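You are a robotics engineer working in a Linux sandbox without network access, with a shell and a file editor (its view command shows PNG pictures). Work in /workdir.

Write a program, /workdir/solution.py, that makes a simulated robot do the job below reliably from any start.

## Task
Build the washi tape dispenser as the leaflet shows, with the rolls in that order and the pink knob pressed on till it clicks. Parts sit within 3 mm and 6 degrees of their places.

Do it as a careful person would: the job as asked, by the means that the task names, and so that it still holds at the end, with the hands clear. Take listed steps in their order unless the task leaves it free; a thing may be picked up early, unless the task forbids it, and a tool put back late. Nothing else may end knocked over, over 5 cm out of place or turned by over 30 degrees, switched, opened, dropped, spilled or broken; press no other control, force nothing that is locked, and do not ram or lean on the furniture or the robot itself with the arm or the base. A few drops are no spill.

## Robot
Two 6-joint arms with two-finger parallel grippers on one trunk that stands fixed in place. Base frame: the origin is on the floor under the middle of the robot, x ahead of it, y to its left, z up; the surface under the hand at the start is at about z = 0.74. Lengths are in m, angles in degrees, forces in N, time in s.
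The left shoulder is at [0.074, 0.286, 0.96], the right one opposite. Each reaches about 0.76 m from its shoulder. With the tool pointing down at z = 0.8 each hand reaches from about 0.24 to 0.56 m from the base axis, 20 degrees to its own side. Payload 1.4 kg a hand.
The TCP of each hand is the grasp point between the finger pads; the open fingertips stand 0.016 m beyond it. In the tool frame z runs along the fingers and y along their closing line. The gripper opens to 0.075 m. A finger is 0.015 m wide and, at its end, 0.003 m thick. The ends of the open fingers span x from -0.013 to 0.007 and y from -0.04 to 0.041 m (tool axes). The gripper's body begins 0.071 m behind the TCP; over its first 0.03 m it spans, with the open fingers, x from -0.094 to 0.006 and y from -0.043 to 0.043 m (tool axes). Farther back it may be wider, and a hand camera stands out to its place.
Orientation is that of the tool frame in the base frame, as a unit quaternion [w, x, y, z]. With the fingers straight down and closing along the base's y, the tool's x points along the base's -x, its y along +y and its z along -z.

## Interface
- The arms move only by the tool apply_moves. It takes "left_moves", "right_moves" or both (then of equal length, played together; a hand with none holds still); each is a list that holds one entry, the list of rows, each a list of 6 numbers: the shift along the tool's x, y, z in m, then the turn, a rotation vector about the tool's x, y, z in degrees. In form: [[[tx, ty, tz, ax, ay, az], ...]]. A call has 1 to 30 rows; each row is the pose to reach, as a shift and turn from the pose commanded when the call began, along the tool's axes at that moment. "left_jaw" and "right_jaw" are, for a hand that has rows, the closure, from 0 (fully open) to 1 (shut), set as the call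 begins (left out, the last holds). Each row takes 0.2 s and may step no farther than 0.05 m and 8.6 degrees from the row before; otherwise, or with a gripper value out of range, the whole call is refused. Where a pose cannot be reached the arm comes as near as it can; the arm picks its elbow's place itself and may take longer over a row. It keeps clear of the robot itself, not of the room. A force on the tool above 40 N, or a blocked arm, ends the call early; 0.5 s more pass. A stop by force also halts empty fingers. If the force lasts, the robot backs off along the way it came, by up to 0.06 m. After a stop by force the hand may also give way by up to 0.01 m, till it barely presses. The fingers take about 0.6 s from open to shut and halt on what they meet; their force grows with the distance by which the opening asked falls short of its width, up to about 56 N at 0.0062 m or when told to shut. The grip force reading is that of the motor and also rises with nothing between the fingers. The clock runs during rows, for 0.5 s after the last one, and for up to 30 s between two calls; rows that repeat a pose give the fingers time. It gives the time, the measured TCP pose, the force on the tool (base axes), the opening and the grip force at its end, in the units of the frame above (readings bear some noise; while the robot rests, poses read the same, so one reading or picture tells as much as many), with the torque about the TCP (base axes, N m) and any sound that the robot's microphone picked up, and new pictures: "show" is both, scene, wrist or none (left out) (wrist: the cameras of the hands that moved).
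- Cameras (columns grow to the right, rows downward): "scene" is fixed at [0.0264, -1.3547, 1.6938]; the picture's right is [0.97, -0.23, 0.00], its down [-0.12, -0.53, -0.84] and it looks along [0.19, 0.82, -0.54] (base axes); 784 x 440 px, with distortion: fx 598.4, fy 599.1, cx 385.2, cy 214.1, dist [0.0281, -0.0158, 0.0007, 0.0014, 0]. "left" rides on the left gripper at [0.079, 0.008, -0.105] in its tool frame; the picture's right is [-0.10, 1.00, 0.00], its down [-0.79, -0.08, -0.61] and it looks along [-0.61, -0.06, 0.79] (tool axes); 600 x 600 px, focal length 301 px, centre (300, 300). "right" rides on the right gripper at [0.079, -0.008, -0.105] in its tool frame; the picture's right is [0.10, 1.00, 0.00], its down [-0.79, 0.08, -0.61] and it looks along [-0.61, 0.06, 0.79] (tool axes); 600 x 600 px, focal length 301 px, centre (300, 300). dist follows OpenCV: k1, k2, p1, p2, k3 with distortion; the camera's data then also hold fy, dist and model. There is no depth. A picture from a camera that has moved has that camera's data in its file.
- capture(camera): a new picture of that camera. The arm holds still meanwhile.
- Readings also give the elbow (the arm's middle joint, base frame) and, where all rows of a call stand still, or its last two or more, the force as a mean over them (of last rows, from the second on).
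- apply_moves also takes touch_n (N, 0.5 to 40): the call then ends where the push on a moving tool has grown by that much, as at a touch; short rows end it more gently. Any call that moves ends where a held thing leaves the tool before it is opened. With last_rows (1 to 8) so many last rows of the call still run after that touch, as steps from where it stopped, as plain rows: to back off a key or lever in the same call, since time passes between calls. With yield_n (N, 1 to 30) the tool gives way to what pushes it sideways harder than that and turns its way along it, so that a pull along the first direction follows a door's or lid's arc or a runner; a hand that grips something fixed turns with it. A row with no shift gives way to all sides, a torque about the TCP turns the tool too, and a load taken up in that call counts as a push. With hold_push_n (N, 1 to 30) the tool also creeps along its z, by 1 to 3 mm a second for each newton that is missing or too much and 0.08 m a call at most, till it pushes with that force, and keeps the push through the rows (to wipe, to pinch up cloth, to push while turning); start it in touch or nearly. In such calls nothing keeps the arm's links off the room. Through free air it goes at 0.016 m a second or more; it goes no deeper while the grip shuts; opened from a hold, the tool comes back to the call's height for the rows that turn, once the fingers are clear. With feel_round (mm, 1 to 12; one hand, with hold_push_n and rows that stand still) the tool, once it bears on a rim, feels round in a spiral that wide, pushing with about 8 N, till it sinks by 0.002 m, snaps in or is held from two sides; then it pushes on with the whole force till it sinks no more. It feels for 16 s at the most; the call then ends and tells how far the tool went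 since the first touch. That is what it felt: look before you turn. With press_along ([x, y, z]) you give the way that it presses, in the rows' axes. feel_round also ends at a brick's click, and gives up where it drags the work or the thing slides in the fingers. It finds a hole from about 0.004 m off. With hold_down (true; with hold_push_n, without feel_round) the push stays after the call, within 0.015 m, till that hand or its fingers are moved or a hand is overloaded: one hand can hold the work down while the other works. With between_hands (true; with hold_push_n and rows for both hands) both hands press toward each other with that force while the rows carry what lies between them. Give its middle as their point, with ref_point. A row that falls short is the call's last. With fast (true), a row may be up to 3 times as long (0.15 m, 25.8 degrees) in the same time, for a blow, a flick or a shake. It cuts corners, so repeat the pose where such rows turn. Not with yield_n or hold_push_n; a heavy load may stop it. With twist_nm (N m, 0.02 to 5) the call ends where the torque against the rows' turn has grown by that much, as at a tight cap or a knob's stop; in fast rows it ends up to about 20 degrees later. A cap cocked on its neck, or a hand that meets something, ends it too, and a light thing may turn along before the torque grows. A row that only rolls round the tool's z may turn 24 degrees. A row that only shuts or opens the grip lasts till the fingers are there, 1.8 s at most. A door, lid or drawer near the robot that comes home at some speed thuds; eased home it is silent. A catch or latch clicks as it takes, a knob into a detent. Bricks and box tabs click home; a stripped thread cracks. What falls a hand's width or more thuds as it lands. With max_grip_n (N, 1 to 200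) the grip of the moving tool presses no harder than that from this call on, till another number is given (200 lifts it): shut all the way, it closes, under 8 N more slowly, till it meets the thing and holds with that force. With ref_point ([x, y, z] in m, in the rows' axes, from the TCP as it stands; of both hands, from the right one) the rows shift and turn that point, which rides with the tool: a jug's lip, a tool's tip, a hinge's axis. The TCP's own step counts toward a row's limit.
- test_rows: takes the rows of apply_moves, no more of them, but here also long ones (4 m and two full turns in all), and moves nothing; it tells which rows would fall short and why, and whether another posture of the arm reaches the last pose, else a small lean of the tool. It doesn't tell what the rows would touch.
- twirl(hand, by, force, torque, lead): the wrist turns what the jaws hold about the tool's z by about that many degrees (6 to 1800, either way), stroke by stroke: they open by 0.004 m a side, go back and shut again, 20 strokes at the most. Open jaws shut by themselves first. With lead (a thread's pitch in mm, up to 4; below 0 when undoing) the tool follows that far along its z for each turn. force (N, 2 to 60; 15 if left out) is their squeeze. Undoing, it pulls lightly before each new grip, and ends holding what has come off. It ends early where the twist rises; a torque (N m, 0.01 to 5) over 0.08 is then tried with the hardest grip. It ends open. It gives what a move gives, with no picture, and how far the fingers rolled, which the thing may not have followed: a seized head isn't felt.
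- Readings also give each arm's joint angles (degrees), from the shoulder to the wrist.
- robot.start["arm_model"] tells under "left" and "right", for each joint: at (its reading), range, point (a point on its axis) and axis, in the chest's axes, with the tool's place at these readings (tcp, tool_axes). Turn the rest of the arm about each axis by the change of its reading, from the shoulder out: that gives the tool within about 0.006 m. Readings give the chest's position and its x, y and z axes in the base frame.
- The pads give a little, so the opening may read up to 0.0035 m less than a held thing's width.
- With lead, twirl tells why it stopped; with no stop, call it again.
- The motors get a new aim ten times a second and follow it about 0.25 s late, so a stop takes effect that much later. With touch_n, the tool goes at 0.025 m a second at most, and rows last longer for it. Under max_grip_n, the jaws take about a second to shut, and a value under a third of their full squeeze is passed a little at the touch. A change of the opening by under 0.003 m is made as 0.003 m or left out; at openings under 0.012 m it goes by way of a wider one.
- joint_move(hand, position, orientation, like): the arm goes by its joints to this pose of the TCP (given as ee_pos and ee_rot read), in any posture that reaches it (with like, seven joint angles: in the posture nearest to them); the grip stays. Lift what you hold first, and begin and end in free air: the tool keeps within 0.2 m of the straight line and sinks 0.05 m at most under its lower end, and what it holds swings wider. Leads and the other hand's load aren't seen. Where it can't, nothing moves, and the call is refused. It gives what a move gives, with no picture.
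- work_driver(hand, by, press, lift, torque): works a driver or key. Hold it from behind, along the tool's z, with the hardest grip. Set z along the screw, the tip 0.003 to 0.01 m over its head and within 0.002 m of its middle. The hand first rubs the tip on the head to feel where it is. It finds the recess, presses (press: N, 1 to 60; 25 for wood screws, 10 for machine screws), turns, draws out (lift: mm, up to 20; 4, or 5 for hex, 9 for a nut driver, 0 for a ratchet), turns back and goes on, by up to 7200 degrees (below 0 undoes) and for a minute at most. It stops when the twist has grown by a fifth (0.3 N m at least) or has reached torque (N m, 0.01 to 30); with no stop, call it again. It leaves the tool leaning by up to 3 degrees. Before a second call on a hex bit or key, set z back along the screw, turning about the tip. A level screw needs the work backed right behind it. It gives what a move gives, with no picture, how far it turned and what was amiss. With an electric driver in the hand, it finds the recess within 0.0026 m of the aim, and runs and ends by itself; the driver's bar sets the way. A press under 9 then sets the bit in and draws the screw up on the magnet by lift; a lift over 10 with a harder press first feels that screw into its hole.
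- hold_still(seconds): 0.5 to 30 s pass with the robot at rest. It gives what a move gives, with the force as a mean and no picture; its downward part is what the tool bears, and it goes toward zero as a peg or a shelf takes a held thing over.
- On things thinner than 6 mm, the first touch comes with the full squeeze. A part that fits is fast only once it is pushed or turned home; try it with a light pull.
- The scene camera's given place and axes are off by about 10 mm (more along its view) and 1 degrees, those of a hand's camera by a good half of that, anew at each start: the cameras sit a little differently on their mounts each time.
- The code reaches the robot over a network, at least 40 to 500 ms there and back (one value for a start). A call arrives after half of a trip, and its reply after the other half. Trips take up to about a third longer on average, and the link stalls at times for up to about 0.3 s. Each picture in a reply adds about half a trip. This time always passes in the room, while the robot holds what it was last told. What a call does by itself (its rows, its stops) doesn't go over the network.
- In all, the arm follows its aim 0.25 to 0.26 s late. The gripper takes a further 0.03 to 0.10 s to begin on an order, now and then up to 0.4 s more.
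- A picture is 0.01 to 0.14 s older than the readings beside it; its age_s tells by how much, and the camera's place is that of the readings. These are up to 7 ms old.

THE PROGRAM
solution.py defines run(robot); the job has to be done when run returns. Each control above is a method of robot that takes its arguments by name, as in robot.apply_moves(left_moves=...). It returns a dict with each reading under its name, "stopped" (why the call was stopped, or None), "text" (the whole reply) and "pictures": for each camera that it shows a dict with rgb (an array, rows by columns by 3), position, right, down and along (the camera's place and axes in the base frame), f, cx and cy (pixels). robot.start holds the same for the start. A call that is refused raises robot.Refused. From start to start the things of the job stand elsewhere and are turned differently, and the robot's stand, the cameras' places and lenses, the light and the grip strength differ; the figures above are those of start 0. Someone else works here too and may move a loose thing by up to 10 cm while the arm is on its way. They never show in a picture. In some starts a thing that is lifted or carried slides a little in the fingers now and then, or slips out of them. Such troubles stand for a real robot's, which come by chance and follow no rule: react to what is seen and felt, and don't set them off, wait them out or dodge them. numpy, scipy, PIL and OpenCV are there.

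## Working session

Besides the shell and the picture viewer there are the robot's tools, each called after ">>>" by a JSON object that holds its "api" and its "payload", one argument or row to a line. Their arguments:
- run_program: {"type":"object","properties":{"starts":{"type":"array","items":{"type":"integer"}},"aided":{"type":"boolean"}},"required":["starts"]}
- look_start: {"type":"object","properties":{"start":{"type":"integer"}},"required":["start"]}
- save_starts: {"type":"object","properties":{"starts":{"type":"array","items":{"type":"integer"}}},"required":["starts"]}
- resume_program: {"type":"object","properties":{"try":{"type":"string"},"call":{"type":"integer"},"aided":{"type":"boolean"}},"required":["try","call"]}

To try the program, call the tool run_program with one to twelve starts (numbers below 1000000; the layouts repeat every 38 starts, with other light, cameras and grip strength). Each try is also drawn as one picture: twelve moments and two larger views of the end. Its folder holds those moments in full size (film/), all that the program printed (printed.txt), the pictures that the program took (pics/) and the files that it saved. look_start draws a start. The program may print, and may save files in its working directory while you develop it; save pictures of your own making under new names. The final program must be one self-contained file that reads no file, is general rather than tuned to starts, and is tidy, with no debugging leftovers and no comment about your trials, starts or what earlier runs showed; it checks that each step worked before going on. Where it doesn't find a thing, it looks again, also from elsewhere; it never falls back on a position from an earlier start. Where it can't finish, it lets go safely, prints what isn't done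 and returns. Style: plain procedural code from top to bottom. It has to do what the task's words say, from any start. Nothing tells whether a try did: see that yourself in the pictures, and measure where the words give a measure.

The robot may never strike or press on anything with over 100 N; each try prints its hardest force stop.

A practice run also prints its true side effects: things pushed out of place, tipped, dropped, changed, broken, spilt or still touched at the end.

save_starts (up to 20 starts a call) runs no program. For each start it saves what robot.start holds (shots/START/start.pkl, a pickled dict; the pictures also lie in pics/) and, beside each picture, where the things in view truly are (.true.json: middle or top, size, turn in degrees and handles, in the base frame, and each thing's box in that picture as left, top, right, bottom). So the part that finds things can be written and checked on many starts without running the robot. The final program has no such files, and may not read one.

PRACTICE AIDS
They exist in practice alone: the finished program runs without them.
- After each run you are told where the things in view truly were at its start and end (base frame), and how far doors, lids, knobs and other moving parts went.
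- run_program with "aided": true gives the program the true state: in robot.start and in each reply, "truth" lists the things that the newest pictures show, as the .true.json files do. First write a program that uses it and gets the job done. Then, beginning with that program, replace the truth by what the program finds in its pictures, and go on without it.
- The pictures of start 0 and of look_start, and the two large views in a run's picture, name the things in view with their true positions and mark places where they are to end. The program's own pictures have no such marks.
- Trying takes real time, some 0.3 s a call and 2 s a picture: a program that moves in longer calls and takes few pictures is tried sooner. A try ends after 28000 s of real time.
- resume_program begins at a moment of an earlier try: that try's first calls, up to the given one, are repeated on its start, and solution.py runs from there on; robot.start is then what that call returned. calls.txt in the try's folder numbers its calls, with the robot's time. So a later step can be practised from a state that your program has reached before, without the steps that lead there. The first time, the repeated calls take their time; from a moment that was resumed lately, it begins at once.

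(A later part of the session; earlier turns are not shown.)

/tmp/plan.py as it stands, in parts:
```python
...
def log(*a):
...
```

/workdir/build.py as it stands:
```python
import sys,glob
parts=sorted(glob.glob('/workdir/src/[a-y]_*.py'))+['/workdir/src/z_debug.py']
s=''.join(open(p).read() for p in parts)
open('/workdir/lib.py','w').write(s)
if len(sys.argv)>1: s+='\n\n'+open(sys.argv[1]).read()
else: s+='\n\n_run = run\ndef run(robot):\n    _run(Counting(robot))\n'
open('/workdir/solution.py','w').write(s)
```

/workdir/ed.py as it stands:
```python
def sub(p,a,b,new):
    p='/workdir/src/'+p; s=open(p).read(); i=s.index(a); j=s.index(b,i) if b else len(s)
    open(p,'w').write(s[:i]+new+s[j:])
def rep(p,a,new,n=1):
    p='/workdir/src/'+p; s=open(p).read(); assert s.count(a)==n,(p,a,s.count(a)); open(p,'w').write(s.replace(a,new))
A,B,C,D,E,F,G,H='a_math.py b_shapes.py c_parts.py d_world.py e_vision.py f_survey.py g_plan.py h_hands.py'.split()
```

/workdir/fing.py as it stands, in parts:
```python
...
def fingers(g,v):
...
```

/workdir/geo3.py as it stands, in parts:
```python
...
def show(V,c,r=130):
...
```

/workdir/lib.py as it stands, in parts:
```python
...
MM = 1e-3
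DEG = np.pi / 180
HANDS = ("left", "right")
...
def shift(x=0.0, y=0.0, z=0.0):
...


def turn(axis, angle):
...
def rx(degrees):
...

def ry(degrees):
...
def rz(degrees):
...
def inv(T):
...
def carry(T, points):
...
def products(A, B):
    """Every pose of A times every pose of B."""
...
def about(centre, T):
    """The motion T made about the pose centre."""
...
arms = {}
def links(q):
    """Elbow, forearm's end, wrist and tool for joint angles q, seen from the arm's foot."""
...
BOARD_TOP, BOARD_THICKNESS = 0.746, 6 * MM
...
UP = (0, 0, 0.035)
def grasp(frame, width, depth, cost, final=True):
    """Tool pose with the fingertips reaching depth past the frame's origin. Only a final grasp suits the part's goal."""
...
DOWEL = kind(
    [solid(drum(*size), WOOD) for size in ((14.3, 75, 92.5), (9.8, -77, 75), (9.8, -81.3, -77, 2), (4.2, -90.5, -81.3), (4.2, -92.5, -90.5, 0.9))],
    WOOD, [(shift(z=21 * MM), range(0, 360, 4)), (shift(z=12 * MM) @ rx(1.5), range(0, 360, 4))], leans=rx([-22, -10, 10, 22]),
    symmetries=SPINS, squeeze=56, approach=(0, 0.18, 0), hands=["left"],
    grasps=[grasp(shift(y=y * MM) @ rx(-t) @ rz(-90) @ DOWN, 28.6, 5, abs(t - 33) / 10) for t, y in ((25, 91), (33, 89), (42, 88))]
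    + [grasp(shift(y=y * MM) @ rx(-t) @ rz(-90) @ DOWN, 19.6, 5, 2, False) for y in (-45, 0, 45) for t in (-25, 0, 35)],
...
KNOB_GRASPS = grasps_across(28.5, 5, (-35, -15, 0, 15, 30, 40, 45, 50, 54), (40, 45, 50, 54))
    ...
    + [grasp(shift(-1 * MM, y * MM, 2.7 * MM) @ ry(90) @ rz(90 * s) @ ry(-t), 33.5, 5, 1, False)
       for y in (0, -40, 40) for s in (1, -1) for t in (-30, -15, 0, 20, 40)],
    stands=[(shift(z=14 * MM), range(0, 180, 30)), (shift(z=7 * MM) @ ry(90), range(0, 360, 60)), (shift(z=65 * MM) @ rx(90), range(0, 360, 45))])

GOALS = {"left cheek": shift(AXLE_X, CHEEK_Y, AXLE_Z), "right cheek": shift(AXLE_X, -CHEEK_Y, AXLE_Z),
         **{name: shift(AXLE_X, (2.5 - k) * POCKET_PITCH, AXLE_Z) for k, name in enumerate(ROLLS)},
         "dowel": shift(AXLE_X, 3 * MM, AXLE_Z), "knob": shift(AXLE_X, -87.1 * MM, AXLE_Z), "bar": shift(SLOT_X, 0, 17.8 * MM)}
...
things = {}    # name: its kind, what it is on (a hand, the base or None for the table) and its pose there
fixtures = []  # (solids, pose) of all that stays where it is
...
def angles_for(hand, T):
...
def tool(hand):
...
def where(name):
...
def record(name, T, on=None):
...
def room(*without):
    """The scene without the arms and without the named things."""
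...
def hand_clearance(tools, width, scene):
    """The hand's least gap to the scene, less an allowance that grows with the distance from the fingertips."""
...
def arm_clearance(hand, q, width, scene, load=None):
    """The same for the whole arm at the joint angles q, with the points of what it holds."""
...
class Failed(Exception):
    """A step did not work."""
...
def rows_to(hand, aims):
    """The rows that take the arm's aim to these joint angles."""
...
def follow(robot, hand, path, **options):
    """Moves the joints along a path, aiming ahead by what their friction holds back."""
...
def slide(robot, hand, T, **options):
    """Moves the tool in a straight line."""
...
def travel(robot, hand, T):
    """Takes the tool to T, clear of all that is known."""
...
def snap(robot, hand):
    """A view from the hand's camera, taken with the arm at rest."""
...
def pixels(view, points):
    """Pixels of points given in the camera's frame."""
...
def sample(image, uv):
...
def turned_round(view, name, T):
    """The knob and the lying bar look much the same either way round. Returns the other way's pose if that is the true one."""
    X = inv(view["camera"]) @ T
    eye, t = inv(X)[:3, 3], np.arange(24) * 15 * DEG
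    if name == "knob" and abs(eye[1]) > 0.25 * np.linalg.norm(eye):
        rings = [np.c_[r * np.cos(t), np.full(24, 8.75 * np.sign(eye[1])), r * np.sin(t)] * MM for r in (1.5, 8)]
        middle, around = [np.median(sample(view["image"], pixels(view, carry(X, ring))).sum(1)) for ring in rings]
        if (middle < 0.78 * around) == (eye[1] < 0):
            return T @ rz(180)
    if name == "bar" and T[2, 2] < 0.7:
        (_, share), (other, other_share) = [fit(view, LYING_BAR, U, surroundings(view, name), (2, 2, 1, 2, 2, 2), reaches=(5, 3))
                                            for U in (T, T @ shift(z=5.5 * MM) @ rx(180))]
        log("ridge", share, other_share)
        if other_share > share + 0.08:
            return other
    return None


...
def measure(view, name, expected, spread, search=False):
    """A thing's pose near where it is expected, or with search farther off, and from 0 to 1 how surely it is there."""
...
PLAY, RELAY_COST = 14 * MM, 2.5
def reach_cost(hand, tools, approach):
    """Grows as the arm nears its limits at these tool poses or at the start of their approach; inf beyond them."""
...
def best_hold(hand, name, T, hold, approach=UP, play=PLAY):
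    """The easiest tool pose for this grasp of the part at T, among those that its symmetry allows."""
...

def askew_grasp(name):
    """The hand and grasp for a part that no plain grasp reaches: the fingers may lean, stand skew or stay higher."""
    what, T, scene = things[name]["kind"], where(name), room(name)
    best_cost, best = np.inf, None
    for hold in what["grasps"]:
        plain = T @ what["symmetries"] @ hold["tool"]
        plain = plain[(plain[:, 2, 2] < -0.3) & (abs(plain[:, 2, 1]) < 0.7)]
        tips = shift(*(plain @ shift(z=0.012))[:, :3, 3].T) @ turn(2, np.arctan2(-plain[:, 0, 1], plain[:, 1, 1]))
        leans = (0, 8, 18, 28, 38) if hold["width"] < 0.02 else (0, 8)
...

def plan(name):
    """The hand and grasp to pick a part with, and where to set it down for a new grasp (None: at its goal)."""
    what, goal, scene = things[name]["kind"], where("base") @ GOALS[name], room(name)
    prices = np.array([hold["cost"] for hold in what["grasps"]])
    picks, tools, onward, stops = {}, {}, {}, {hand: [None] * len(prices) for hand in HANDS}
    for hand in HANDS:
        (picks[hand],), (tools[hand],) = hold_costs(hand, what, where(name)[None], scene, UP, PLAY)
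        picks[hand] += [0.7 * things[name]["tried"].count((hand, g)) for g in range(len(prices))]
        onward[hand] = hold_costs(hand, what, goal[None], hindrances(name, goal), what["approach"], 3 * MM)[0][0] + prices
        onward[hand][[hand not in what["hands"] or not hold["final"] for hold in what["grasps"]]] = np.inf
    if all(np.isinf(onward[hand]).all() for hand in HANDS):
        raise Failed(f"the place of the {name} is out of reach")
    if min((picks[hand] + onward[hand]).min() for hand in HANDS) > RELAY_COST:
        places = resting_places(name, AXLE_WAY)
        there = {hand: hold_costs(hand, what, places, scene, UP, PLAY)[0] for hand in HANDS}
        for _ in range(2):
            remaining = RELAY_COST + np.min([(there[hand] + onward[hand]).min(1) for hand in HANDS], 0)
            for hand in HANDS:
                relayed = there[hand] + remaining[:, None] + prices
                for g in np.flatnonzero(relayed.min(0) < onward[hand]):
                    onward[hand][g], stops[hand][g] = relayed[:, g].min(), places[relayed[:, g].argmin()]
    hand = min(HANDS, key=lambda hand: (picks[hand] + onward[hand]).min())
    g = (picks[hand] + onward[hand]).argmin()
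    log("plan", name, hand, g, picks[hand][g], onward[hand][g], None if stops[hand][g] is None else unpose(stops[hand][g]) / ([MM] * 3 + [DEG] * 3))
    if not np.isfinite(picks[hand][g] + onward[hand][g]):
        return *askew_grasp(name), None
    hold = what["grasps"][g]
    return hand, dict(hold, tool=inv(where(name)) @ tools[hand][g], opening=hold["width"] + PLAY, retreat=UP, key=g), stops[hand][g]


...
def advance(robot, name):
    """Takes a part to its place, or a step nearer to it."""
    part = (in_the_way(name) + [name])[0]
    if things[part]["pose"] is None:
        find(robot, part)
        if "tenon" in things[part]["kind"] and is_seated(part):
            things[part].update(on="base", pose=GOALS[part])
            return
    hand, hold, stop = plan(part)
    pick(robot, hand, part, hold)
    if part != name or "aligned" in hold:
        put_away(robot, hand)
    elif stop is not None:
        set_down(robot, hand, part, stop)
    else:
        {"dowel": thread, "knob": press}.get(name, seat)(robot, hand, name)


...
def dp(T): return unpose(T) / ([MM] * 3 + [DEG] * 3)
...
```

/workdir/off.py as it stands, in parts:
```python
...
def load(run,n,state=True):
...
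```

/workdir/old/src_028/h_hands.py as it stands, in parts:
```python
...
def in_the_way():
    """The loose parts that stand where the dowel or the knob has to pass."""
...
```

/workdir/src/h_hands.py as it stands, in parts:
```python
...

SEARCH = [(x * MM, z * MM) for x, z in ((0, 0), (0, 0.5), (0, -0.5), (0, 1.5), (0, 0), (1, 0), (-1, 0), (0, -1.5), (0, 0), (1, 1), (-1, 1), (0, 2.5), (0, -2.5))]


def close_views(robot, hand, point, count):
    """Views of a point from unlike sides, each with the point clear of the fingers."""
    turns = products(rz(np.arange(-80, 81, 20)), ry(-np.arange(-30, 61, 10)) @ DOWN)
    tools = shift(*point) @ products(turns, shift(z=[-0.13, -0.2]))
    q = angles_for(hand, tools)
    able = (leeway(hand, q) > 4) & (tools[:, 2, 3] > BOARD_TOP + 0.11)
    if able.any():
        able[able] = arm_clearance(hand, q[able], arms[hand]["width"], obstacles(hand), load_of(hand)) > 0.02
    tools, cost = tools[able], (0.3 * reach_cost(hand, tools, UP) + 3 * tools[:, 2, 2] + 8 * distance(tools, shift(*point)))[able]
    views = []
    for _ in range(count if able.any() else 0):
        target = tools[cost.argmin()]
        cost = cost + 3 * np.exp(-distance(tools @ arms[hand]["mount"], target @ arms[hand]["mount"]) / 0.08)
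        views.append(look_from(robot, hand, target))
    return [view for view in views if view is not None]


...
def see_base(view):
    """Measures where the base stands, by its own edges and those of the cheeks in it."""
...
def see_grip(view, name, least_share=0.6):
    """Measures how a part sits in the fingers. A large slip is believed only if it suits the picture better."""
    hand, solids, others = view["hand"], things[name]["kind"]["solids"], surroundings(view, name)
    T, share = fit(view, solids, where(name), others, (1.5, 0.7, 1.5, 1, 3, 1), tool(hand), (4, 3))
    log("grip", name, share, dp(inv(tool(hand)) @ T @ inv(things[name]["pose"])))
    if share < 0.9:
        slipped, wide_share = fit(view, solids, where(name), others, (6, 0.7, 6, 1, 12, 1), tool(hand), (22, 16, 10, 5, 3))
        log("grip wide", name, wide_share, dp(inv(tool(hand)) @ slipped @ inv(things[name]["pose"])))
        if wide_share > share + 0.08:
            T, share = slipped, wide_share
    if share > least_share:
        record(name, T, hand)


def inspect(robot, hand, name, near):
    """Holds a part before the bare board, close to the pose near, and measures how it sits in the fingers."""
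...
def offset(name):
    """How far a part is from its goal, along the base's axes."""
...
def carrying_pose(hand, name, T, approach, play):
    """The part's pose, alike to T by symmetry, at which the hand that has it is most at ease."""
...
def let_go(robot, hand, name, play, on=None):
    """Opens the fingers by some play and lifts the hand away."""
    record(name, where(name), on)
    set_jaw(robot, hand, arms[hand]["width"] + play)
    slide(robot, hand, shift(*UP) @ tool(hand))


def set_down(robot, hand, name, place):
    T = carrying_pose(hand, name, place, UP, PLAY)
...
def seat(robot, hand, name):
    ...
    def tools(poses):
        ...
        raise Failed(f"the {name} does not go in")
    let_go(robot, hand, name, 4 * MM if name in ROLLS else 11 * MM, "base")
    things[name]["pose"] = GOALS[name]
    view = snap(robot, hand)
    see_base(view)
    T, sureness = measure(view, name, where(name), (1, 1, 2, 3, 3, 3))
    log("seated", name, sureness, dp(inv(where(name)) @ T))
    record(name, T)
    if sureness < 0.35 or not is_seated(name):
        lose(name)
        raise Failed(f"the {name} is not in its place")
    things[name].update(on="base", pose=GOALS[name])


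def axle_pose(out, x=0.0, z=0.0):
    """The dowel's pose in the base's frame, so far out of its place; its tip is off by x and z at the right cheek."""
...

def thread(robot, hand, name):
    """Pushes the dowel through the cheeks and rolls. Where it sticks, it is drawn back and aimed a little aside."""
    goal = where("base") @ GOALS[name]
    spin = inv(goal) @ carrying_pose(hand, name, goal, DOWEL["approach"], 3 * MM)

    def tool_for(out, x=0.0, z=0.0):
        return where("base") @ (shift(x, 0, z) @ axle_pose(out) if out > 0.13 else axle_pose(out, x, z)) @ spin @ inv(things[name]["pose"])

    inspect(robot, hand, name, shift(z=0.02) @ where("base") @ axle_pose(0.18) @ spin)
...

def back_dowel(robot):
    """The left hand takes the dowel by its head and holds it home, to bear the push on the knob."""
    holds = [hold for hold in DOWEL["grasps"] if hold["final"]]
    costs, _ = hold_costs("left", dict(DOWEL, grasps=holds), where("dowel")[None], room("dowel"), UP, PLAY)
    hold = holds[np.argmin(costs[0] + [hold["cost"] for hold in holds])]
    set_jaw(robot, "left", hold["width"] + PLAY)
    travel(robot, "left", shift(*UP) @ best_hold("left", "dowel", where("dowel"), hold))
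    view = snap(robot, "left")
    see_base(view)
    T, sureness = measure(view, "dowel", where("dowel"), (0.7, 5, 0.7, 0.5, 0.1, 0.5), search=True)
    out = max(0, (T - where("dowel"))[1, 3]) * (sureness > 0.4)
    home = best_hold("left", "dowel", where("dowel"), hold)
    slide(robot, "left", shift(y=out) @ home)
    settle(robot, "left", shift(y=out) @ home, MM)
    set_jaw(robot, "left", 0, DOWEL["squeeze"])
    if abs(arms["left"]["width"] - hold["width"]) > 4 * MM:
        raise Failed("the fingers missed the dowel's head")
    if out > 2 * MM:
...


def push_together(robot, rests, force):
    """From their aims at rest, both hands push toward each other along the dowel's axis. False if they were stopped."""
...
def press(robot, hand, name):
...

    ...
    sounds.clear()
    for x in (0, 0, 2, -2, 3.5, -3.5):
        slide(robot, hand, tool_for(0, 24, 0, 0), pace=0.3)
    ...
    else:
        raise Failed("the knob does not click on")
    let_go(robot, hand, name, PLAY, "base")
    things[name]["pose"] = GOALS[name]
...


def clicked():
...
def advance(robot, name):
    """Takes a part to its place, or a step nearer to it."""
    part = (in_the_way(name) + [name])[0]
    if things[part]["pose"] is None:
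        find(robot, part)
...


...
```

View /workdir/v/m.jpg

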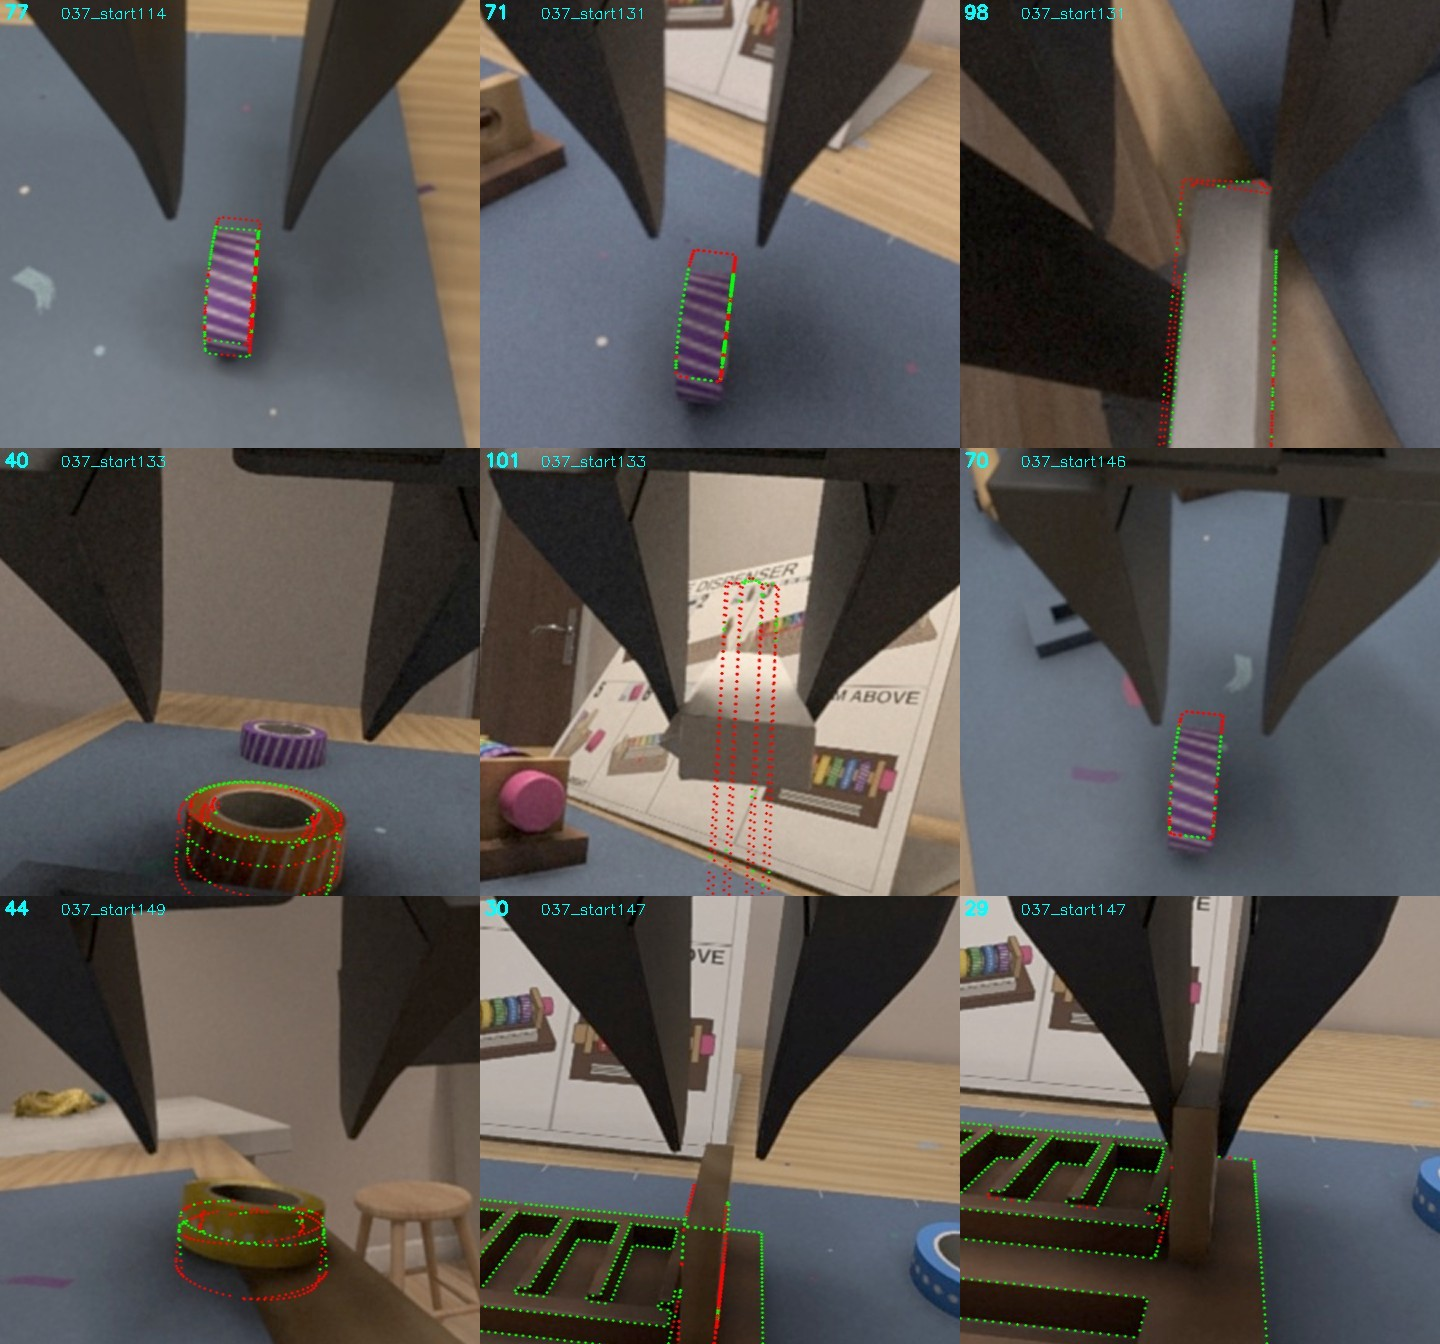

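```bash
cd /workdir && python3 - <<'E'
exec(open('/workdir/ed.py').read())
sub(H,'SEARCH = [','\n\n\ndef close_views','''SEARCH = np.array([(0, 0), (0, 1), (0, 0), (0, -1), (1.5, 0.5), (-1.5, 0.5), (0, 2.5), (0, 0), (2.5, 1), (-2.5, 1),
                   (0, -2.5), (0, 4), (2, 3), (-2, 3), (2, -2), (-2, -2)]) * MM''')
rep(H,'''    slide(robot, hand, shift(*UP) @ tool(hand))


def set_down''','''    slide(robot, hand, shift(*way_out(name, tool(hand))) @ tool(hand))


def set_down''')
rep(G,'''def plan(name):''','''def way_out(name, T):
    """How the fingers at T leave a part, and come to it: upward, and backward too if the part stands tall."""
    return UP - 0.035 * T[:3, 2] * (where(name)[2, 3] > BOARD_TOP + 0.055)


def plan(name):''')
rep(G,'''    hold = what["grasps"][g]
    return hand, dict(hold, tool=inv(where(name)) @ tools[hand][g], opening=hold["width"] + PLAY, retreat=UP, key=g), stops[hand][g]''',
'''    hold, T = what["grasps"][g], tools[hand][g]
    return hand, dict(hold, tool=inv(where(name)) @ T, opening=hold["width"] + PLAY, retreat=way_out(name, T), key=g), stops[hand][g]''')
rep(H,'sureness < 0.35 or not is_seated','sureness < 0.28 or not is_seated')
sub(H,'def thread(robot','def back_dowel','''def peg_shows(view):
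    """Whether the dowel's peg stands well out of the right cheek: it is brighter than what lies on both sides of it."""
    cheek, _ = measure(view, "right cheek", where("right cheek"), (0.5, 4, 0.7, 7, 0.7, 1), search=True)
    X = inv(view["camera"]) @ cheek
    x, _, z = inv(X)[:3, 3]
    spots = np.array([(across + k, y, 4.2) for across in (-8, 0, 8) for k in (-1, 0, 1) for y in (-12, -12.5, -13)]) * MM
    one_side, peg, other_side = sample(view["image"], pixels(view, carry(X @ turn(1, np.arctan2(x, z)), spots))).reshape(3, -1).mean(1)
    log("peg", peg / max(one_side, other_side), (cheek - where("right cheek"))[:3, 3] / MM)
    return peg > 1.15 * max(one_side, other_side)


def thread(robot, hand, name):
    """Pushes the dowel through the cheeks and rolls. Where it sticks, it is drawn back and aimed a little aside.

    The right cheek gives way to a light push, so the right hand's camera watches the dowel come through it.
    """
    goal = where("base") @ GOALS[name]
    spin = inv(goal) @ carrying_pose(hand, name, goal, DOWEL["approach"], 3 * MM)

    def tool_for(out, x=0.0, z=0.0):
        return where("base") @ (shift(x, 0, z) @ axle_pose(out) if out > 0.13 else axle_pose(out, x, z)) @ spin @ inv(things[name]["pose"])

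    inspect(robot, hand, name, shift(z=0.02) @ where("base") @ axle_pose(0.18) @ spin)
    travel(robot, hand, tool_for(0.18))
    view = snap(robot, hand)
    see_base(view)
    see_grip(view, name)
    slide(robot, hand, tool_for(0.175))
    for out in (0.16, 0.142, 0.11, 0.08, 0.05, 0.026, 0.014):
        for x, z in SEARCH:
            slide(robot, hand, tool_for(out, x, z), pace=0.2)
            view = snap(robot, hand)
            see_base(view)
            if out > 0.15:
                see_grip(view, name)
            log("dowel at", out, dp(inv(where("base") @ GOALS[name] @ spin) @ where(name)), arms[hand]["force"])
            if offset(name)[1] < out + 3.5 * MM:
                break
            slide(robot, hand, tool_for(offset(name)[1] + 0.008), pace=0.2)
        else:
            raise Failed("the dowel does not go through")
    beside = where("base") @ shift(0, -0.03, 0.015) @ GOALS["knob"]
    travel(robot, "right", best_hold("right", "knob", beside, KNOB_GRASPS[5], (0, 0, 0)))
    for k, (x, z) in enumerate(SEARCH):
        slide(robot, hand, tool_for(-min(k + 1, 6) * MM, x, z + 0.5 * MM), pace=0.2)
        log("dowel at", 0, dp(inv(where("base") @ GOALS[name] @ spin) @ where(name)), arms[hand]["force"])
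        if peg_shows(snap(robot, "right")):
            break
        slide(robot, hand, tool_for(0.016), pace=0.2)
        see_base(snap(robot, hand))
    else:
        raise Failed("the dowel does not go through the right cheek")
    let_go(robot, hand, name, 11 * MM, "base")
    things[name]["pose"] = GOALS[name]


''')
sub(H,'''    for x in (0, 0, 2, -2, 3.5, -3.5):''','''    let_go(robot, hand, name, PLAY, "base")''','''    for k, aside in enumerate((0, 0, -2, 2, -3.5, 3.5)):
        slide(robot, hand, tool_for(0, 24, 0, 0), pace=0.3)
        view = snap(robot, hand)
        see_base(view)
        if not peg_shows(view) and k > 0:
            record("dowel", where("dowel"))
            raise Failed("the dowel is not home")
        if not see_grip(view, name, 0.55) and k > 0:
            raise Failed("the knob has turned in the fingers")
        way = angles_for(hand, np.array([tool_for(aside, *stage) for stage in KNOB_WAY]))
        follow(robot, hand, way[:2], pace=0.3)
        follow(robot, hand, way[2:], pace=0.05)
        _, y, z = offset(name)
        log("peck", aside, offset(name) / MM, (tool("left") - backing)[1, 3] / MM)
        if np.hypot(min(0, y - (tool("left") - backing)[1, 3]), 1.5 * z) < 6.2 * MM:
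            rests = {side: arms[side]["aim"] for side in HANDS}
            for force in range(8, 33, 4):
                if not push_together(robot, rests, force) or clicked():
                    break
                log("push", force, offset(name) / MM, arms["left"]["force"], arms["right"]["force"])
            push_together(robot, rests, 0)
        if clicked():
            break
    else:
        raise Failed("the knob does not click on")
''')
rep(H,'''

def close_views''','''KNOB_WAY = ((19, 6, 12), (14, 6, 12), (5, 6, 12), (4, -6, 12), (2, -3, 0), (1, 0, 0))  # mm out, mm up and degrees of tilt


def close_views''')
rep(H,''']) * MM
KNOB_WAY''',''']) * MM
KNOB_WAY''')
rep(H,'''    if share > least_share:
        record(name, T, hand)
''','''    if share > least_share:
        record(name, T, hand)
    return share > least_share
''')
rep(H,'''"""Measures how a part sits in the fingers. A large slip is believed only if it suits the picture better."""''','''"""Measures how a part sits in the fingers; False if that does not show. A large slip has to suit the picture better."""''')
rep(H,'''    part = (in_the_way(name) + [name])[0]
''','''    name = next(key for key in GOALS if key == name or things[key]["on"] != "base")
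    part = (in_the_way(name) + [name])[0]
''')
rep(H,'"""Takes a part to its place, or a step nearer to it."""','"""Takes a part, or an earlier one that has left its place, to its place or a step nearer to it."""')
E
head -12 src/h_hands.py; python3 build.py; cat /tmp/plan.py; cat /tmp/why.py
```

```text
# ---------------------------------------------------------------- picking and placing

SEARCH = np.array([(0, 0), (0, 1), (0, 0), (0, -1), (1.5, 0.5), (-1.5, 0.5), (0, 2.5), (0, 0), (2.5, 1), (-2.5, 1),
                   (0, -2.5), (0, 4), (2, 3), (-2, 3), (2, -2), (-2, -2)]) * MM
KNOB_WAY = ((19, 6, 12), (14, 6, 12), (5, 6, 12), (4, -6, 12), (2, -3, 0), (1, 0, 0))  # mm out, mm up and degrees of tilt


def close_views(robot, hand, point, count):
    """Views of a point from unlike sides, each with the point clear of the fingers."""
    turns = products(rz(np.arange(-80, 81, 20)), ry(-np.arange(-30, 61, 10)) @ DOWN)
exec(open('/workdir/off.py').read())
def log(*a):
    global LASTP; LASTP=a
for k in (map(int,sys.argv[1:]) if sys.argv[1:] else sorted(LAY)):
    layout(k); out=[]; t0=time.time()
    for name,G in GOALS.items():
        if things[name]['pose'] is None: continue
        s=name[:3]+':'
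        for i in range(6):
            part=(in_the_way(name)+[name])[0]
            if part!=name: s+='['+part+']'
            try: hand,hold,stop=plan(part)
            except Failed: s+='FAIL'; break
            things[part]['tried'].append((hand,-1))
            if 'aligned' in hold: s+='ASKEW'+str([x if isinstance(x,str) else round(float(x),1) for x in LASTP[2:]]); record(part,parking_place(hand,part,hold)); continue
            s+=f"{hand[0].upper()}{LASTP[3]}"
            if stop is None and part==name: s+=f"({LASTP[4]:.0f},{LASTP[5]:.0f})"; break
            s+=f"({LASTP[4]:.0f})>"; record(part,stop if part==name else parking_place(hand,part,hold))
        record(name,where('base')@G,'base'); out.append(s)
    print(k,' '.join(out),f"{time.time()-t0:.0f}s",flush=True)
exec(open('/workdir/off.py').read())
def why(name):
    what=things[name]['kind']; T=where(name); sc=room(name)
    names=['platform','table','board','leaflet']+['fix']*(len(fixtures)-4)+[k for k,t in things.items() if k!=name and t['pose'] is not None]
    print(name,dp(T))
    for hand in HANDS:
      for g,hold in enumerate(what['grasps']):
        tools=T@what['symmetries']@hold['tool']; c=reach_cost(hand,tools,UP); ok=np.isfinite(c)
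        if ok.any():
            q=angles_for(hand,tools[ok])
            gaps=np.array([arm_clearance(hand,q,min(hold['width']+PLAY,FULL_OPENING),[s]) for s in sc])
            b=gaps.min(0).argmax(); print(' ',hand,g,ok.sum(),(np.sort(gaps.min(0))[::-1][:3]/MM).round(1),'cost',c[ok][b].round(1),names[gaps[:,b].argmin()],q[b]/DEG)
```

```bash
cd /workdir && grep -h "askew\|FAILED\|at grasp\|width" runs/036_*/log.txt | cut -c1-150 | head -60; cat exp/bar.py
```

```text
[2 0s 5r] askew bar right 9.49 0 45 0.0 -2.54 33.5 [ 188.5     0.38  758.52  -59.62 -140.74  -17.8 ]
[6 686s 13r] FAILED the bar lies the other way round
[9 689s 18r] askew bar left 9.32 0 45 6.0 -0.82 33.5 [ 189.36    7.9   762.89   55.78 -141.35   17.38]
[15 703s 27r] FAILED out of reach
[18 706s 33r] askew bar right 11.01 8 45 3.0 -2.36 33.5 [ 189.5     1.3   760.75  -60.77 -137.43   -9.09]
[24 721s 44r] FAILED out of reach
[27 725s 50r] askew bar left 10.4 8 25 0.0 -3.22 33.5 [ 188.01    7.92  757.91   80.95 -126.17   14.1 ]
[33 740s 61r] FAILED out of reach
[36 743s 66r] askew bar right 10.9 0 45 3.0 -1.75 33.5 [ 188.54    0.57  760.93  -59.18 -139.76  -17.83]
[42 758s 77r] FAILED out of reach
[45 762s 83r] askew bar left 11.39 8 45 0.0 -2.79 33.5 [ 189.56    1.77  757.53  -61.06 -137.21   -9.08]
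[52 779s 96r] at grasp [  3.36  -1.2  -10.06  -0.29  -0.15  -0.  ]
[52 779s 96r] FAILED the fingers do not get round the bar
[55 781s 102r] askew bar left 11.31 0 45 3.0 -2.16 33.5 [ 188.17    8.77  762.69   56.31 -140.58   16.44]
[60 791s 109r] FAILED out of reach
[63 793s 116r] askew bar right 11.99 8 45 3.0 -1.99 33.5 [ 189.79    1.59  761.26  -60.64 -137.3    -8.82]
[70 809s 127r] FAILED out of reach
[73 812s 133r] askew bar right 10.39 8 25 0.0 -2.89 33.5 [ 189.64    5.06  757.73   80.32 -126.29   13.86]
[78 823s 140r] FAILED out of reach
[80 823s 145r] askew bar left 10.54 0 35 0.0 -3.6 33.5 [ 188.25    3.03  759.76   68.18 -137.04   17.76]
[86 840s 154r] FAILED out of reach
[89 842s 159r] askew bar right 11.14 0 45 3.0 -0.47 33.5 [ 191.     -2.46  760.99  -59.54 -140.21  -19.42]
[95 858s 170r] FAILED out of reach
[98 861s 175r] askew bar left 11.33 0 45 6.0 0.61 33.5 [ 190.53    5.05  763.8    55.01 -141.86   17.68]
[105 878s 187r] at grasp [ 3.95  3.48 -1.77 -0.98  1.03 -0.82]
[106 880s 190r] width 28.1 33.5
[106 880s 190r] FAILED the fingers missed the bar
[117 898s 214r] askew bar right 5.17 8 0 3.0 -1.38 33.5 [ 196.36   21.54  761.78   68.05 -147.92    3.2 ]
[124 918s 228r] at grasp [ 0.6   1.34 -5.22 -0.28 -0.2  -0.02]
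[125 920s 232r] width 31.5 33.5
[138 942s 257r] at grasp [ 1.35  0.32 -0.61 -0.12  0.46 -0.36]
[139 944s 260r] width 31.9 33.5
[150 968s 290r] FAILED the bar is not where it was
[165 1003s 326r] at grasp [ 0.78 -0.79 -0.54  0.2   0.29  0.17]
[166 1005s 329r] width 32.1 33.5
def run(robot):
    robot=restore(robot); things['base']['seen']=True
    for hand in HANDS: take_aim(robot,hand)
    try: install(robot,'bar')
    except Failed as why: log('GAVE UP',why)
    withdraw(robot)
```

```bash
cd /workdir && grep -l test_rows exp/* | tail -2; f=$(grep -l test_rows exp/* | xargs ls -t | head -1); cat $f; grep -h "would\|all rows\|reach" runs/03[2-5]_*/log.txt | cut -c1-330 | sort | uniq | sed -n '1p;5p;$p'
```

```text
exp/plat.py
import re
def run(robot):
    robot=restore(robot); things['base']['seen']=True
    for hand in HANDS: take_aim(robot,hand)
    hand='left'
    park(robot,OTHER[hand])
    travel(robot,hand,shift(0.3,0.0,0.86)@DOWN)
    w=0.06; set_jaw(robot,hand,w)
    for skew in (0,20,35,45,55,65):
      for lean in (0,8):
        out=[]
        for t in (-45,-30,-15,0,15,30,45):
            xs=np.arange(210,140,-3)
            R=rz(-90+skew)@rx(lean)@ry(-t)@DOWN
            if (R[:3,1][0]*R[:3,1][2])>0: R=rz(-90+skew)@rx(-lean)@ry(-t)@DOWN
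            c=carry(R,np.array([[x,s*w/2,0.016] for x in (-.0068,.0047) for s in (1,-1)]))
            s=-1 if R[0,1]>0 else 1
            near=carry(R,np.array([[x,s*w/2,0.016] for x in (-.0068,.0047)])); p=near[near[:,0].argmax()]
            T=shift(xs*MM-p[0],0.0,0.742-c[:,2].min())@R
            way=angles(inv(arms[hand]['foot'])@T)
            if leeway(hand,way).min()<0: out.append('  --   '); continue
            r=robot.test_rows(**{hand+'_moves':rows_to(hand,way)})
            m=re.search(r'\(row (\d+): ([^;]*); short by ([0-9.]+)',r['text'])
            g=arm_clearance(hand,angles_for(hand,T),w,fixtures[:1])
            out.append(f"{xs[int(m[1])-1]+float(m[3])*1000 if m else 0:.0f}/{xs[np.argmax(g<0)]+1}")
        log(skew,lean,*out)
[10 684s 438r] left 0.07 -1 55 model 240 (np.int64(222), "the arm would meet the robot's body", '0.006')
[12 685s 439r] left 0.04 -1 -20 model 213 (np.int64(204), "the arm would meet the robot's body", '0.006')
[9 684s 438r] left 0.07 -1 40 model 234 (np.int64(222), "the arm would meet the robot's body", '0.006')
```

```bash
cd /workdir && python3 - <<'E'
exec(open('/workdir/ed.py').read())
sub(G,'def askew_grasp(name):','def way_out','''def askew_grasps(name):
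    """Cost, hand and grasp for a part that no plain grasp reaches: the fingers may lean, stand skew or stay higher."""
    what, T, scene = things[name]["kind"], where(name), room(name)[1:]
    found, least = [], np.inf
    for hold in what["grasps"]:
        plain = T @ what["symmetries"] @ hold["tool"]
        plain = plain[(plain[:, 2, 2] < -0.3) & (abs(plain[:, 2, 1]) < 0.7)]
        tips = shift(*(plain @ shift(z=0.012))[:, :3, 3].T) @ turn(2, np.arctan2(-plain[:, 0, 1], plain[:, 1, 1]))
        leans = (0, 8, 18, 28, 38) if hold["width"] < 0.02 else (0, 8)
        skews = (0, 15, 25, 35, 45) if name == "bar" and abs(hold["tool"][1, 3]) < 0.02 else (0,)
        for lean, skew in product(leans, skews) if len(plain) else ():
            opening = hold["width"] / np.cos(skew * DEG) + 0.012 * np.tan(max(lean, skew) * DEG) + 9 * MM
            twists = products(rz(np.unique([skew, -skew])), rx(np.unique([lean, -lean])))
            for up, hand in product((0, 3 * MM, 6 * MM), HANDS):
                tools = np.concatenate([about(tips, shift(z=up) @ twist) @ plain for twist in twists])
                cost = reach_cost(hand, tools, UP) + (lean + skew) / 10 + up / (3 * MM) + 1.5 * things[name]["tried"].count((hand, lean + skew))
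                cost[hand_clearance(tools, opening, fixtures[:1]) < -5 * MM] = np.inf
                able = np.argsort(cost)[:min(12, (cost < least + 8).sum())]
                if len(able):
                    gap = arm_clearance(hand, angles_for(hand, tools[able]), opening, scene + [(what["solids"], T)] * (skew > 0))
                    cost = cost[able] + np.where(gap > -9 * MM, 2 * np.exp(-np.maximum(gap, -9 * MM) / (3 * MM)), np.inf)
                    least = min(least, cost.min())
                    found += [(price, hand, dict(hold, tool=inv(T) @ tools[k], aligned=inv(T) @ shift(z=up) @ plain[k % len(plain)], opening=opening,
                                                 retreat=-0.035 * tools[k, :3, 2], key=lean + skew, LAST=(lean, skew, up / MM, g / MM)))
                              for price, k, g in sorted(zip(cost, able, gap))[:2] if price < np.inf]
    return sorted(found, key=lambda item: item[0])


def askew_plan(robot, name):
    """Like plan, with the best of those grasps that the robot itself finds within its reach."""
    for price, hand, hold in askew_grasps(name)[:60]:
        way = angles_for(hand, shift(z=[0.1, -MM]) @ where(name) @ hold["tool"])
        text = robot.test_rows(**{hand + "_moves": rows_to(hand, way)})["text"]
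        log("askew", name, hand, price, *hold["LAST"], text[:150])
        if "short by" not in text:
            return hand, hold, None
    raise Failed(f"the {name} is out of reach")


''')
rep(G,'''        return *askew_grasp(name), None
''','''        return None
''')
rep(G,'''(None: at its goal)."""''','''(None: at its goal), or None."""''')
rep(H,'hand, hold, stop = plan(part)','hand, hold, stop = plan(part) or askew_plan(robot, part)')
E
python3 build.py; ls runs/031_start6/state344* ; cat > /tmp/ask.py <<'E'
exec(open('/workdir/off.py').read())
import glob
d=glob.glob('/workdir/runs/036_*')[0].split('/')[-1]
load(d,1)
print(dp(where('bar')))
t0=time.time(); F=askew_grasps('bar'); print(time.time()-t0,len(F))
for c,hand,hold in F[:40]:
    T=where('bar')@hold['tool']; q=angles_for(hand,T)
    print(round(c,1),hand,np.round(hold['LAST'],1),'plat',round(hand_clearance(T,hold['opening'],fixtures[:1])/MM,1),'nominal',round(hand_clearance(arms[hand]['foot']@links(q)[3],hold['opening'],fixtures[:1])/MM,1),dp(T).round(0))
E
python3 /tmp/ask.py
```

```text
runs/031_start6/state344.pkl
[ 187.99    4.39  746.2  -128.59    1.51  124.45]
0.34223437309265137 44
9.2 left [ 8.  25.   3.  -1.8] plat -3.0 nominal -0.1 [ 189.    8.  760.   81. -127.   14.]
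9.3 left [ 8.  25.   6.  -0.9] plat -3.0 nominal -0.1 [ 189.    8.  763.   81. -127.   14.]
9.4 left [ 0.  35.   6.  -1.7] plat -4.5 nominal -1.3 [ 189.    9.  763.   68. -137.   21.]
9.7 right [ 8.  25.   3.  -1.8] plat -3.0 nominal -8.0 [ 189.    8.  760.   81. -127.   14.]
9.7 left [ 8.  25.   0.  -2.9] plat -3.0 nominal -0.2 [ 189.    8.  757.   81. -127.   14.]
9.9 right [ 8.  25.   6.  -0.9] plat -3.0 nominal -8.0 [ 189.    8.  763.   81. -127.   14.]
10.1 right [ 8.  45.   6.  -0.7] plat -0.9 nominal -1.5 [ 190.    2.  763.  -61. -137.   -8.]
10.2 right [ 8.  25.   0.  -2.9] plat -3.0 nominal -8.0 [ 189.    8.  757.   81. -127.   14.]
10.8 right [ 0.  35.   6.  -1.7] plat -4.5 nominal -8.8 [ 189.    9.  763.   68. -137.   21.]
11.0 left [ 8.  45.   6.  -0.7] plat -0.9 nominal 0.2 [ 190.    2.  763.  -61. -137.   -8.]
12.3 right [ 8.  45.   3.  -3.1] plat -0.9 nominal -0.3 [ 190.    2.  760.  -61. -137.   -8.]
12.7 right [ 8.  45.   0.  -3.8] plat -0.9 nominal -0.3 [ 190.    2.  757.  -61. -137.   -8.]
13.0 right [ 8.  35.   0.  -4.1] plat -0.9 nominal -0.3 [ 190.    1.  757.  -73. -131.  -12.]
13.1 left [ 8.  45.   3.  -3.1] plat -0.9 nominal 0.2 [ 190.    2.  760.  -61. -137.   -8.]
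13.4 left [ 8.  45.   0.  -3.8] plat -0.9 nominal 2.4 [ 190.    2.  757.  -61. -137.   -8.]
13.6 left [ 0. 45.  6. -3.] plat -0.8 nominal 2.5 [ 189.    8.  763.   56. -141.   17.]
13.6 left [ 8.  35.   0.  -4.1] plat -0.9 nominal 2.5 [ 190.    1.  757.  -73. -131.  -12.]
13.7 right [ 0. 45.  6. -3.] plat -2.2 nominal -1.8 [ 189.    1.  763.  -59. -140.  -18.]
14.0 left [ 0.  35.   3.  -4.6] plat -4.5 nominal -1.3 [ 189.    9.  760.   68. -137.   21.]
14.0 right [ 8.  35.   3.  -4.1] plat -0.9 nominal -0.3 [ 190.    1.  760.  -73. -131.  -12.]
14.7 left [ 8.  35.   3.  -4.1] plat -0.9 nominal 1.0 [ 190.    1.  760.  -73. -131.  -12.]
14.8 right [ 0. 45.  6. -3.] plat -0.8 nominal -6.2 [ 189.    8.  763.   56. -141.   17.]
15.0 left [ 0. 45.  6. -3.] plat -2.2 nominal 0.9 [ 189.    1.  763.  -59. -140.  -18.]
15.0 right [ 8.  35.   6.  -4.1] plat -0.9 nominal -1.1 [ 190.    1.  763.  -73. -131.  -12.]
15.3 right [ 0.  35.   3.  -4.6] plat -4.5 nominal -8.8 [ 189.    9.  760.   68. -137.   21.]
15.8 left [ 8.  35.   6.  -4.1] plat -0.9 nominal 1.0 [ 190.    1.  763.  -73. -131.  -12.]
17.8 right [ 0. 45.  3. -5.] plat -1.5 nominal -1.8 [ 189.    1.  760.  -59. -140.  -18.]
17.8 left [ 0. 45.  3. -5.] plat -0.0 nominal 2.5 [ 189.    8.  760.   56. -141.   17.]
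18.0 left [ 0.  35.   0.  -5.9] plat -4.5 nominal -1.3 [ 189.    9.  757.   68. -137.   21.]
18.3 left [ 8.  35.   6.  -5.3] plat 0.0 nominal 1.3 [ 190.    8.  763.   70. -133.   11.]
18.9 right [ 0. 45.  3. -5.] plat -0.0 nominal -6.6 [ 189.    8.  760.   56. -141.   17.]
18.9 left [ 0. 45.  3. -5.] plat -1.5 nominal 0.9 [ 189.    1.  760.  -59. -140.  -18.]
19.2 right [ 0.  35.   0.  -5.9] plat -4.5 nominal -9.8 [ 189.    9.  757.   68. -137.   21.]
19.4 right [ 8.  35.   6.  -5.3] plat 0.0 nominal -3.9 [ 190.    8.  763.   70. -133.   11.]
23.2 left [ 8.  45.   6.  -6.2] plat -0.1 nominal 1.4 [ 190.    7.  763.   58. -138.    7.]
24.0 right [ 8.  45.   6.  -6.2] plat -0.1 nominal -2.6 [ 190.    7.  763.   58. -138.    7.]
32.3 left [ 8.  35.   3.  -7.8] plat 0.0 nominal 1.3 [ 190.    8.  760.   70. -133.   11.]
33.2 right [ 8.  35.   3.  -7.8] plat 0.0 nominal -2.6 [ 190.    8.  760.   70. -133.   11.]
33.7 left [ 0.  45.   0.  -7.9] plat -0.1 nominal 2.4 [ 189.    8.  757.   56. -141.   17.]
33.9 right [ 0.  45.   0.  -7.9] plat -1.5 nominal -1.8 [ 189.    1.  757.  -59. -140.  -18.]
```

```bash
cd /workdir && python3 - <<'E'
exec(open('/workdir/ed.py').read())
rep(C,'''       for y in (0, -40, 40) for s in (1, -1) for t in (-30, -15, 0, 20, 40)],
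''','''       for y in (0, -40, 40) for s in (1, -1) for t in (-30, -15, 0, 20, 40)]
    + [grasp(ry(90) @ rz(90 * s) @ ry(-t), 28, 3, np.inf, False) for s in (1, -1) for t in (-30, -15, 0)],
''')
rep(G,'else (0, 8)\n','else (0, 8, 14)\n')
rep(G,'(skew > 0))','(name == "bar"))')
rep(G,'LAST=(lean, skew, up / MM, g / MM)','LAST=(hold["width"] / MM, lean, skew, up / MM, g / MM)')
E
python3 build.py; python3 /tmp/ask.py | head -32
```

```text
[ 187.99    4.39  746.2  -128.59    1.51  124.45]
0.9849307537078857 255
3.5 right [28. 14.  0.  0. -0.] plat -4.3 nominal -9.2 [ 190.    4.  759.  119. -122.  -13.]
3.8 right [28.  14.   0.   3.   1.2] plat -4.3 nominal -9.2 [ 190.    4.  762.  119. -122.  -13.]
4.5 right [28.  14.   0.   6.   2.1] plat -4.3 nominal -9.2 [ 190.    4.  765.  119. -122.  -13.]
6.0 left [28.  14.  15.   0.  -1.1] plat -0.7 nominal 3.9 [ 191.    2.  759. -101. -125.    0.]
6.1 right [28.  14.  15.   0.  -1.2] plat 0.1 nominal -4.9 [ 191.    6.  759.   98. -127.   -1.]
6.4 right [28.   8.  25.   6.   2.5] plat -4.8 nominal -9.2 [ 190.    6.  765.   87. -139.    4.]
6.5 right [33.5 14.  15.   6.   1. ] plat -4.7 nominal -5.5 [ 189.   -2.  761. -118.  101.   55.]
6.5 left [33.5 14.  15.   6.   1. ] plat -5.0 nominal -2.0 [189.  11. 761. 121.  98. -55.]
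6.7 right [28.  14.  15.   3.  -0.7] plat 0.1 nominal -4.9 [ 191.    6.  762.   98. -127.   -1.]
6.7 left [28.  14.  15.   3.  -0.8] plat -0.7 nominal 3.9 [ 191.    2.  762. -101. -125.    0.]
6.8 right [28.  14.  15.   6.   0.5] plat 0.1 nominal -4.9 [ 191.    6.  765.   98. -127.   -1.]
6.8 right [28.   8.  25.   3.  -0.5] plat -4.8 nominal -9.2 [ 190.    6.  762.   87. -139.    4.]
6.8 left [28.  14.  15.   6.   0.5] plat -0.7 nominal 4.0 [ 191.    2.  765. -101. -125.    0.]
6.9 right [33.5 14.  15.   0.  -1.9] plat -4.8 nominal -9.7 [ 188.    6.  758.   98. -127.   -1.]
6.9 right [33.5 14.  15.   6.   0.4] plat -4.8 nominal -9.7 [ 188.    6.  764.   98. -127.   -1.]
7.1 right [33.5 14.  15.   3.  -1.2] plat -4.8 nominal -9.7 [ 188.    6.  761.   98. -127.   -1.]
7.5 right [28.   8.  35.   6.   1.8] plat -3.1 nominal -9.6 [ 191.    6.  765.   75. -146.    2.]
7.5 left [28.   8.  35.   6.   1.9] plat -3.1 nominal 1.0 [ 191.    3.  765.  -78. -144.   -3.]
8.0 right [28.   8.  15.   3.  -0.6] plat -3.2 nominal -9.2 [ 191.   10.  761.   92. -120.   18.]
8.0 left [28.   8.  35.   6.   1.8] plat -3.1 nominal -1.1 [ 191.    6.  765.   75. -146.    2.]
8.0 left [28.   8.  35.   3.  -0.8] plat -3.7 nominal -1.3 [ 191.    3.  762.  -78. -144.   -3.]
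8.0 right [28. 14. 25.  6.  0.] plat 2.3 nominal -1.7 [ 192.    6.  765.   87. -136.   -3.]
8.1 right [28.  14.  25.   3.  -1.2] plat 0.8 nominal -3.4 [ 192.    6.  762.   87. -136.   -3.]
8.1 left [28. 14. 25.  6.  0.] plat 1.3 nominal 5.5 [ 191.    3.  765.  -90. -133.    3.]
8.1 left [28.  14.  25.   3.  -1.2] plat 1.3 nominal 5.5 [ 191.    3.  762.  -90. -133.    3.]
8.3 right [28.   8.  15.   6.   0.5] plat -3.2 nominal -9.2 [ 191.   10.  764.   92. -120.   18.]
8.4 left [28.   8.  25.   6.   2.5] plat -4.8 nominal -1.9 [ 190.    6.  765.   87. -139.    4.]
8.5 right [33.5 14.  25.   0.  -2.4] plat -3.0 nominal -7.4 [ 189.    5.  758.   87. -136.   -3.]
8.6 left [33.5 14.  25.   0.  -2.4] plat -4.1 nominal 0.1 [ 189.    3.  758.  -90. -133.    3.]
8.9 left [28.   8.  25.   3.  -0.5] plat -4.8 nominal -1.9 [ 190.    6.  762.   87. -139.    4.]
```

```bash
cd /workdir && python3 - <<'E'
exec(open('/workdir/ed.py').read())
rep(G,'shift(z=[0.1, -MM]) @ where(name)','shift(-1.5 * MM, 0, [0.1, 0]) @ where(name)')
E
python3 resume.py 031_start6 state344 exp/bar.py
```

```text
calls None
```

>>> {"api": "resume_program", "payload": {
  "try": "031_start6",
  "call": 344
}}

```text
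start 6: the program ran to its end; ended at 907 s after 1449 calls; force stops 0; side effects: none; picture: runs/038_start6/film.png
truly, at the start (base frame, m): dispenser cheek middle [0.29, 0.15, 0.773], turned -90.0 degrees; dispenser cheek middle [0.29, -0.19, 0.773], turned -90.0 degrees; patterned roll middle [0.463, -0.35, 0.753], turned -159.0 degrees; patterned roll middle [0.496, 0.136, 0.753], turned -124.0 degrees; patterned roll middle [0.354, -0.262, 0.753], turned -111.0 degrees; patterned roll middle [0.502, 0.322, 0.753], turned -45.0 degrees; patterned roll middle [0.523, -0.154, 0.753], turned -111.0 degrees; patterned roll middle [0.241, 0.214, 0.753], turned -170.0 degrees; dowel middle [0.263, -0.019, 0.767], turned 0.0 degrees; tear bar middle [0.192, 0.006, 0.747], turned -91.0 degrees; end knob middle [0.235, -0.181, 0.755], turned -90.0 degrees; taping board middle [0.38, -0.02, 0.751], turned -90.0 degrees; dispenser base middle [0.426, -0.02, 0.76], turned -90.0 degrees
truly, at the end (base frame, m): dispenser cheek middle [0.441, 0.052, 0.777], turned -90.0 degrees; dispenser cheek middle [0.441, -0.093, 0.777], turned -90.0 degrees; patterned roll middle [0.44, 0.032, 0.784], turned -1.0 degrees; patterned roll middle [0.439, 0.011, 0.784], turned -1.0 degrees; patterned roll middle [0.441, -0.01, 0.784], turned -2.0 degrees; patterned roll middle [0.439, -0.031, 0.784], turned 0.0 degrees; patterned roll middle [0.44, -0.052, 0.784], turned 179.0 degrees; patterned roll middle [0.441, -0.073, 0.784], turned 0.0 degrees; dowel middle [0.441, -0.017, 0.783], turned 0.0 degrees; tear bar middle [0.192, 0.006, 0.747], turned -91.0 degrees; end knob middle [0.44, -0.109, 0.783], turned 0.0 degrees
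```

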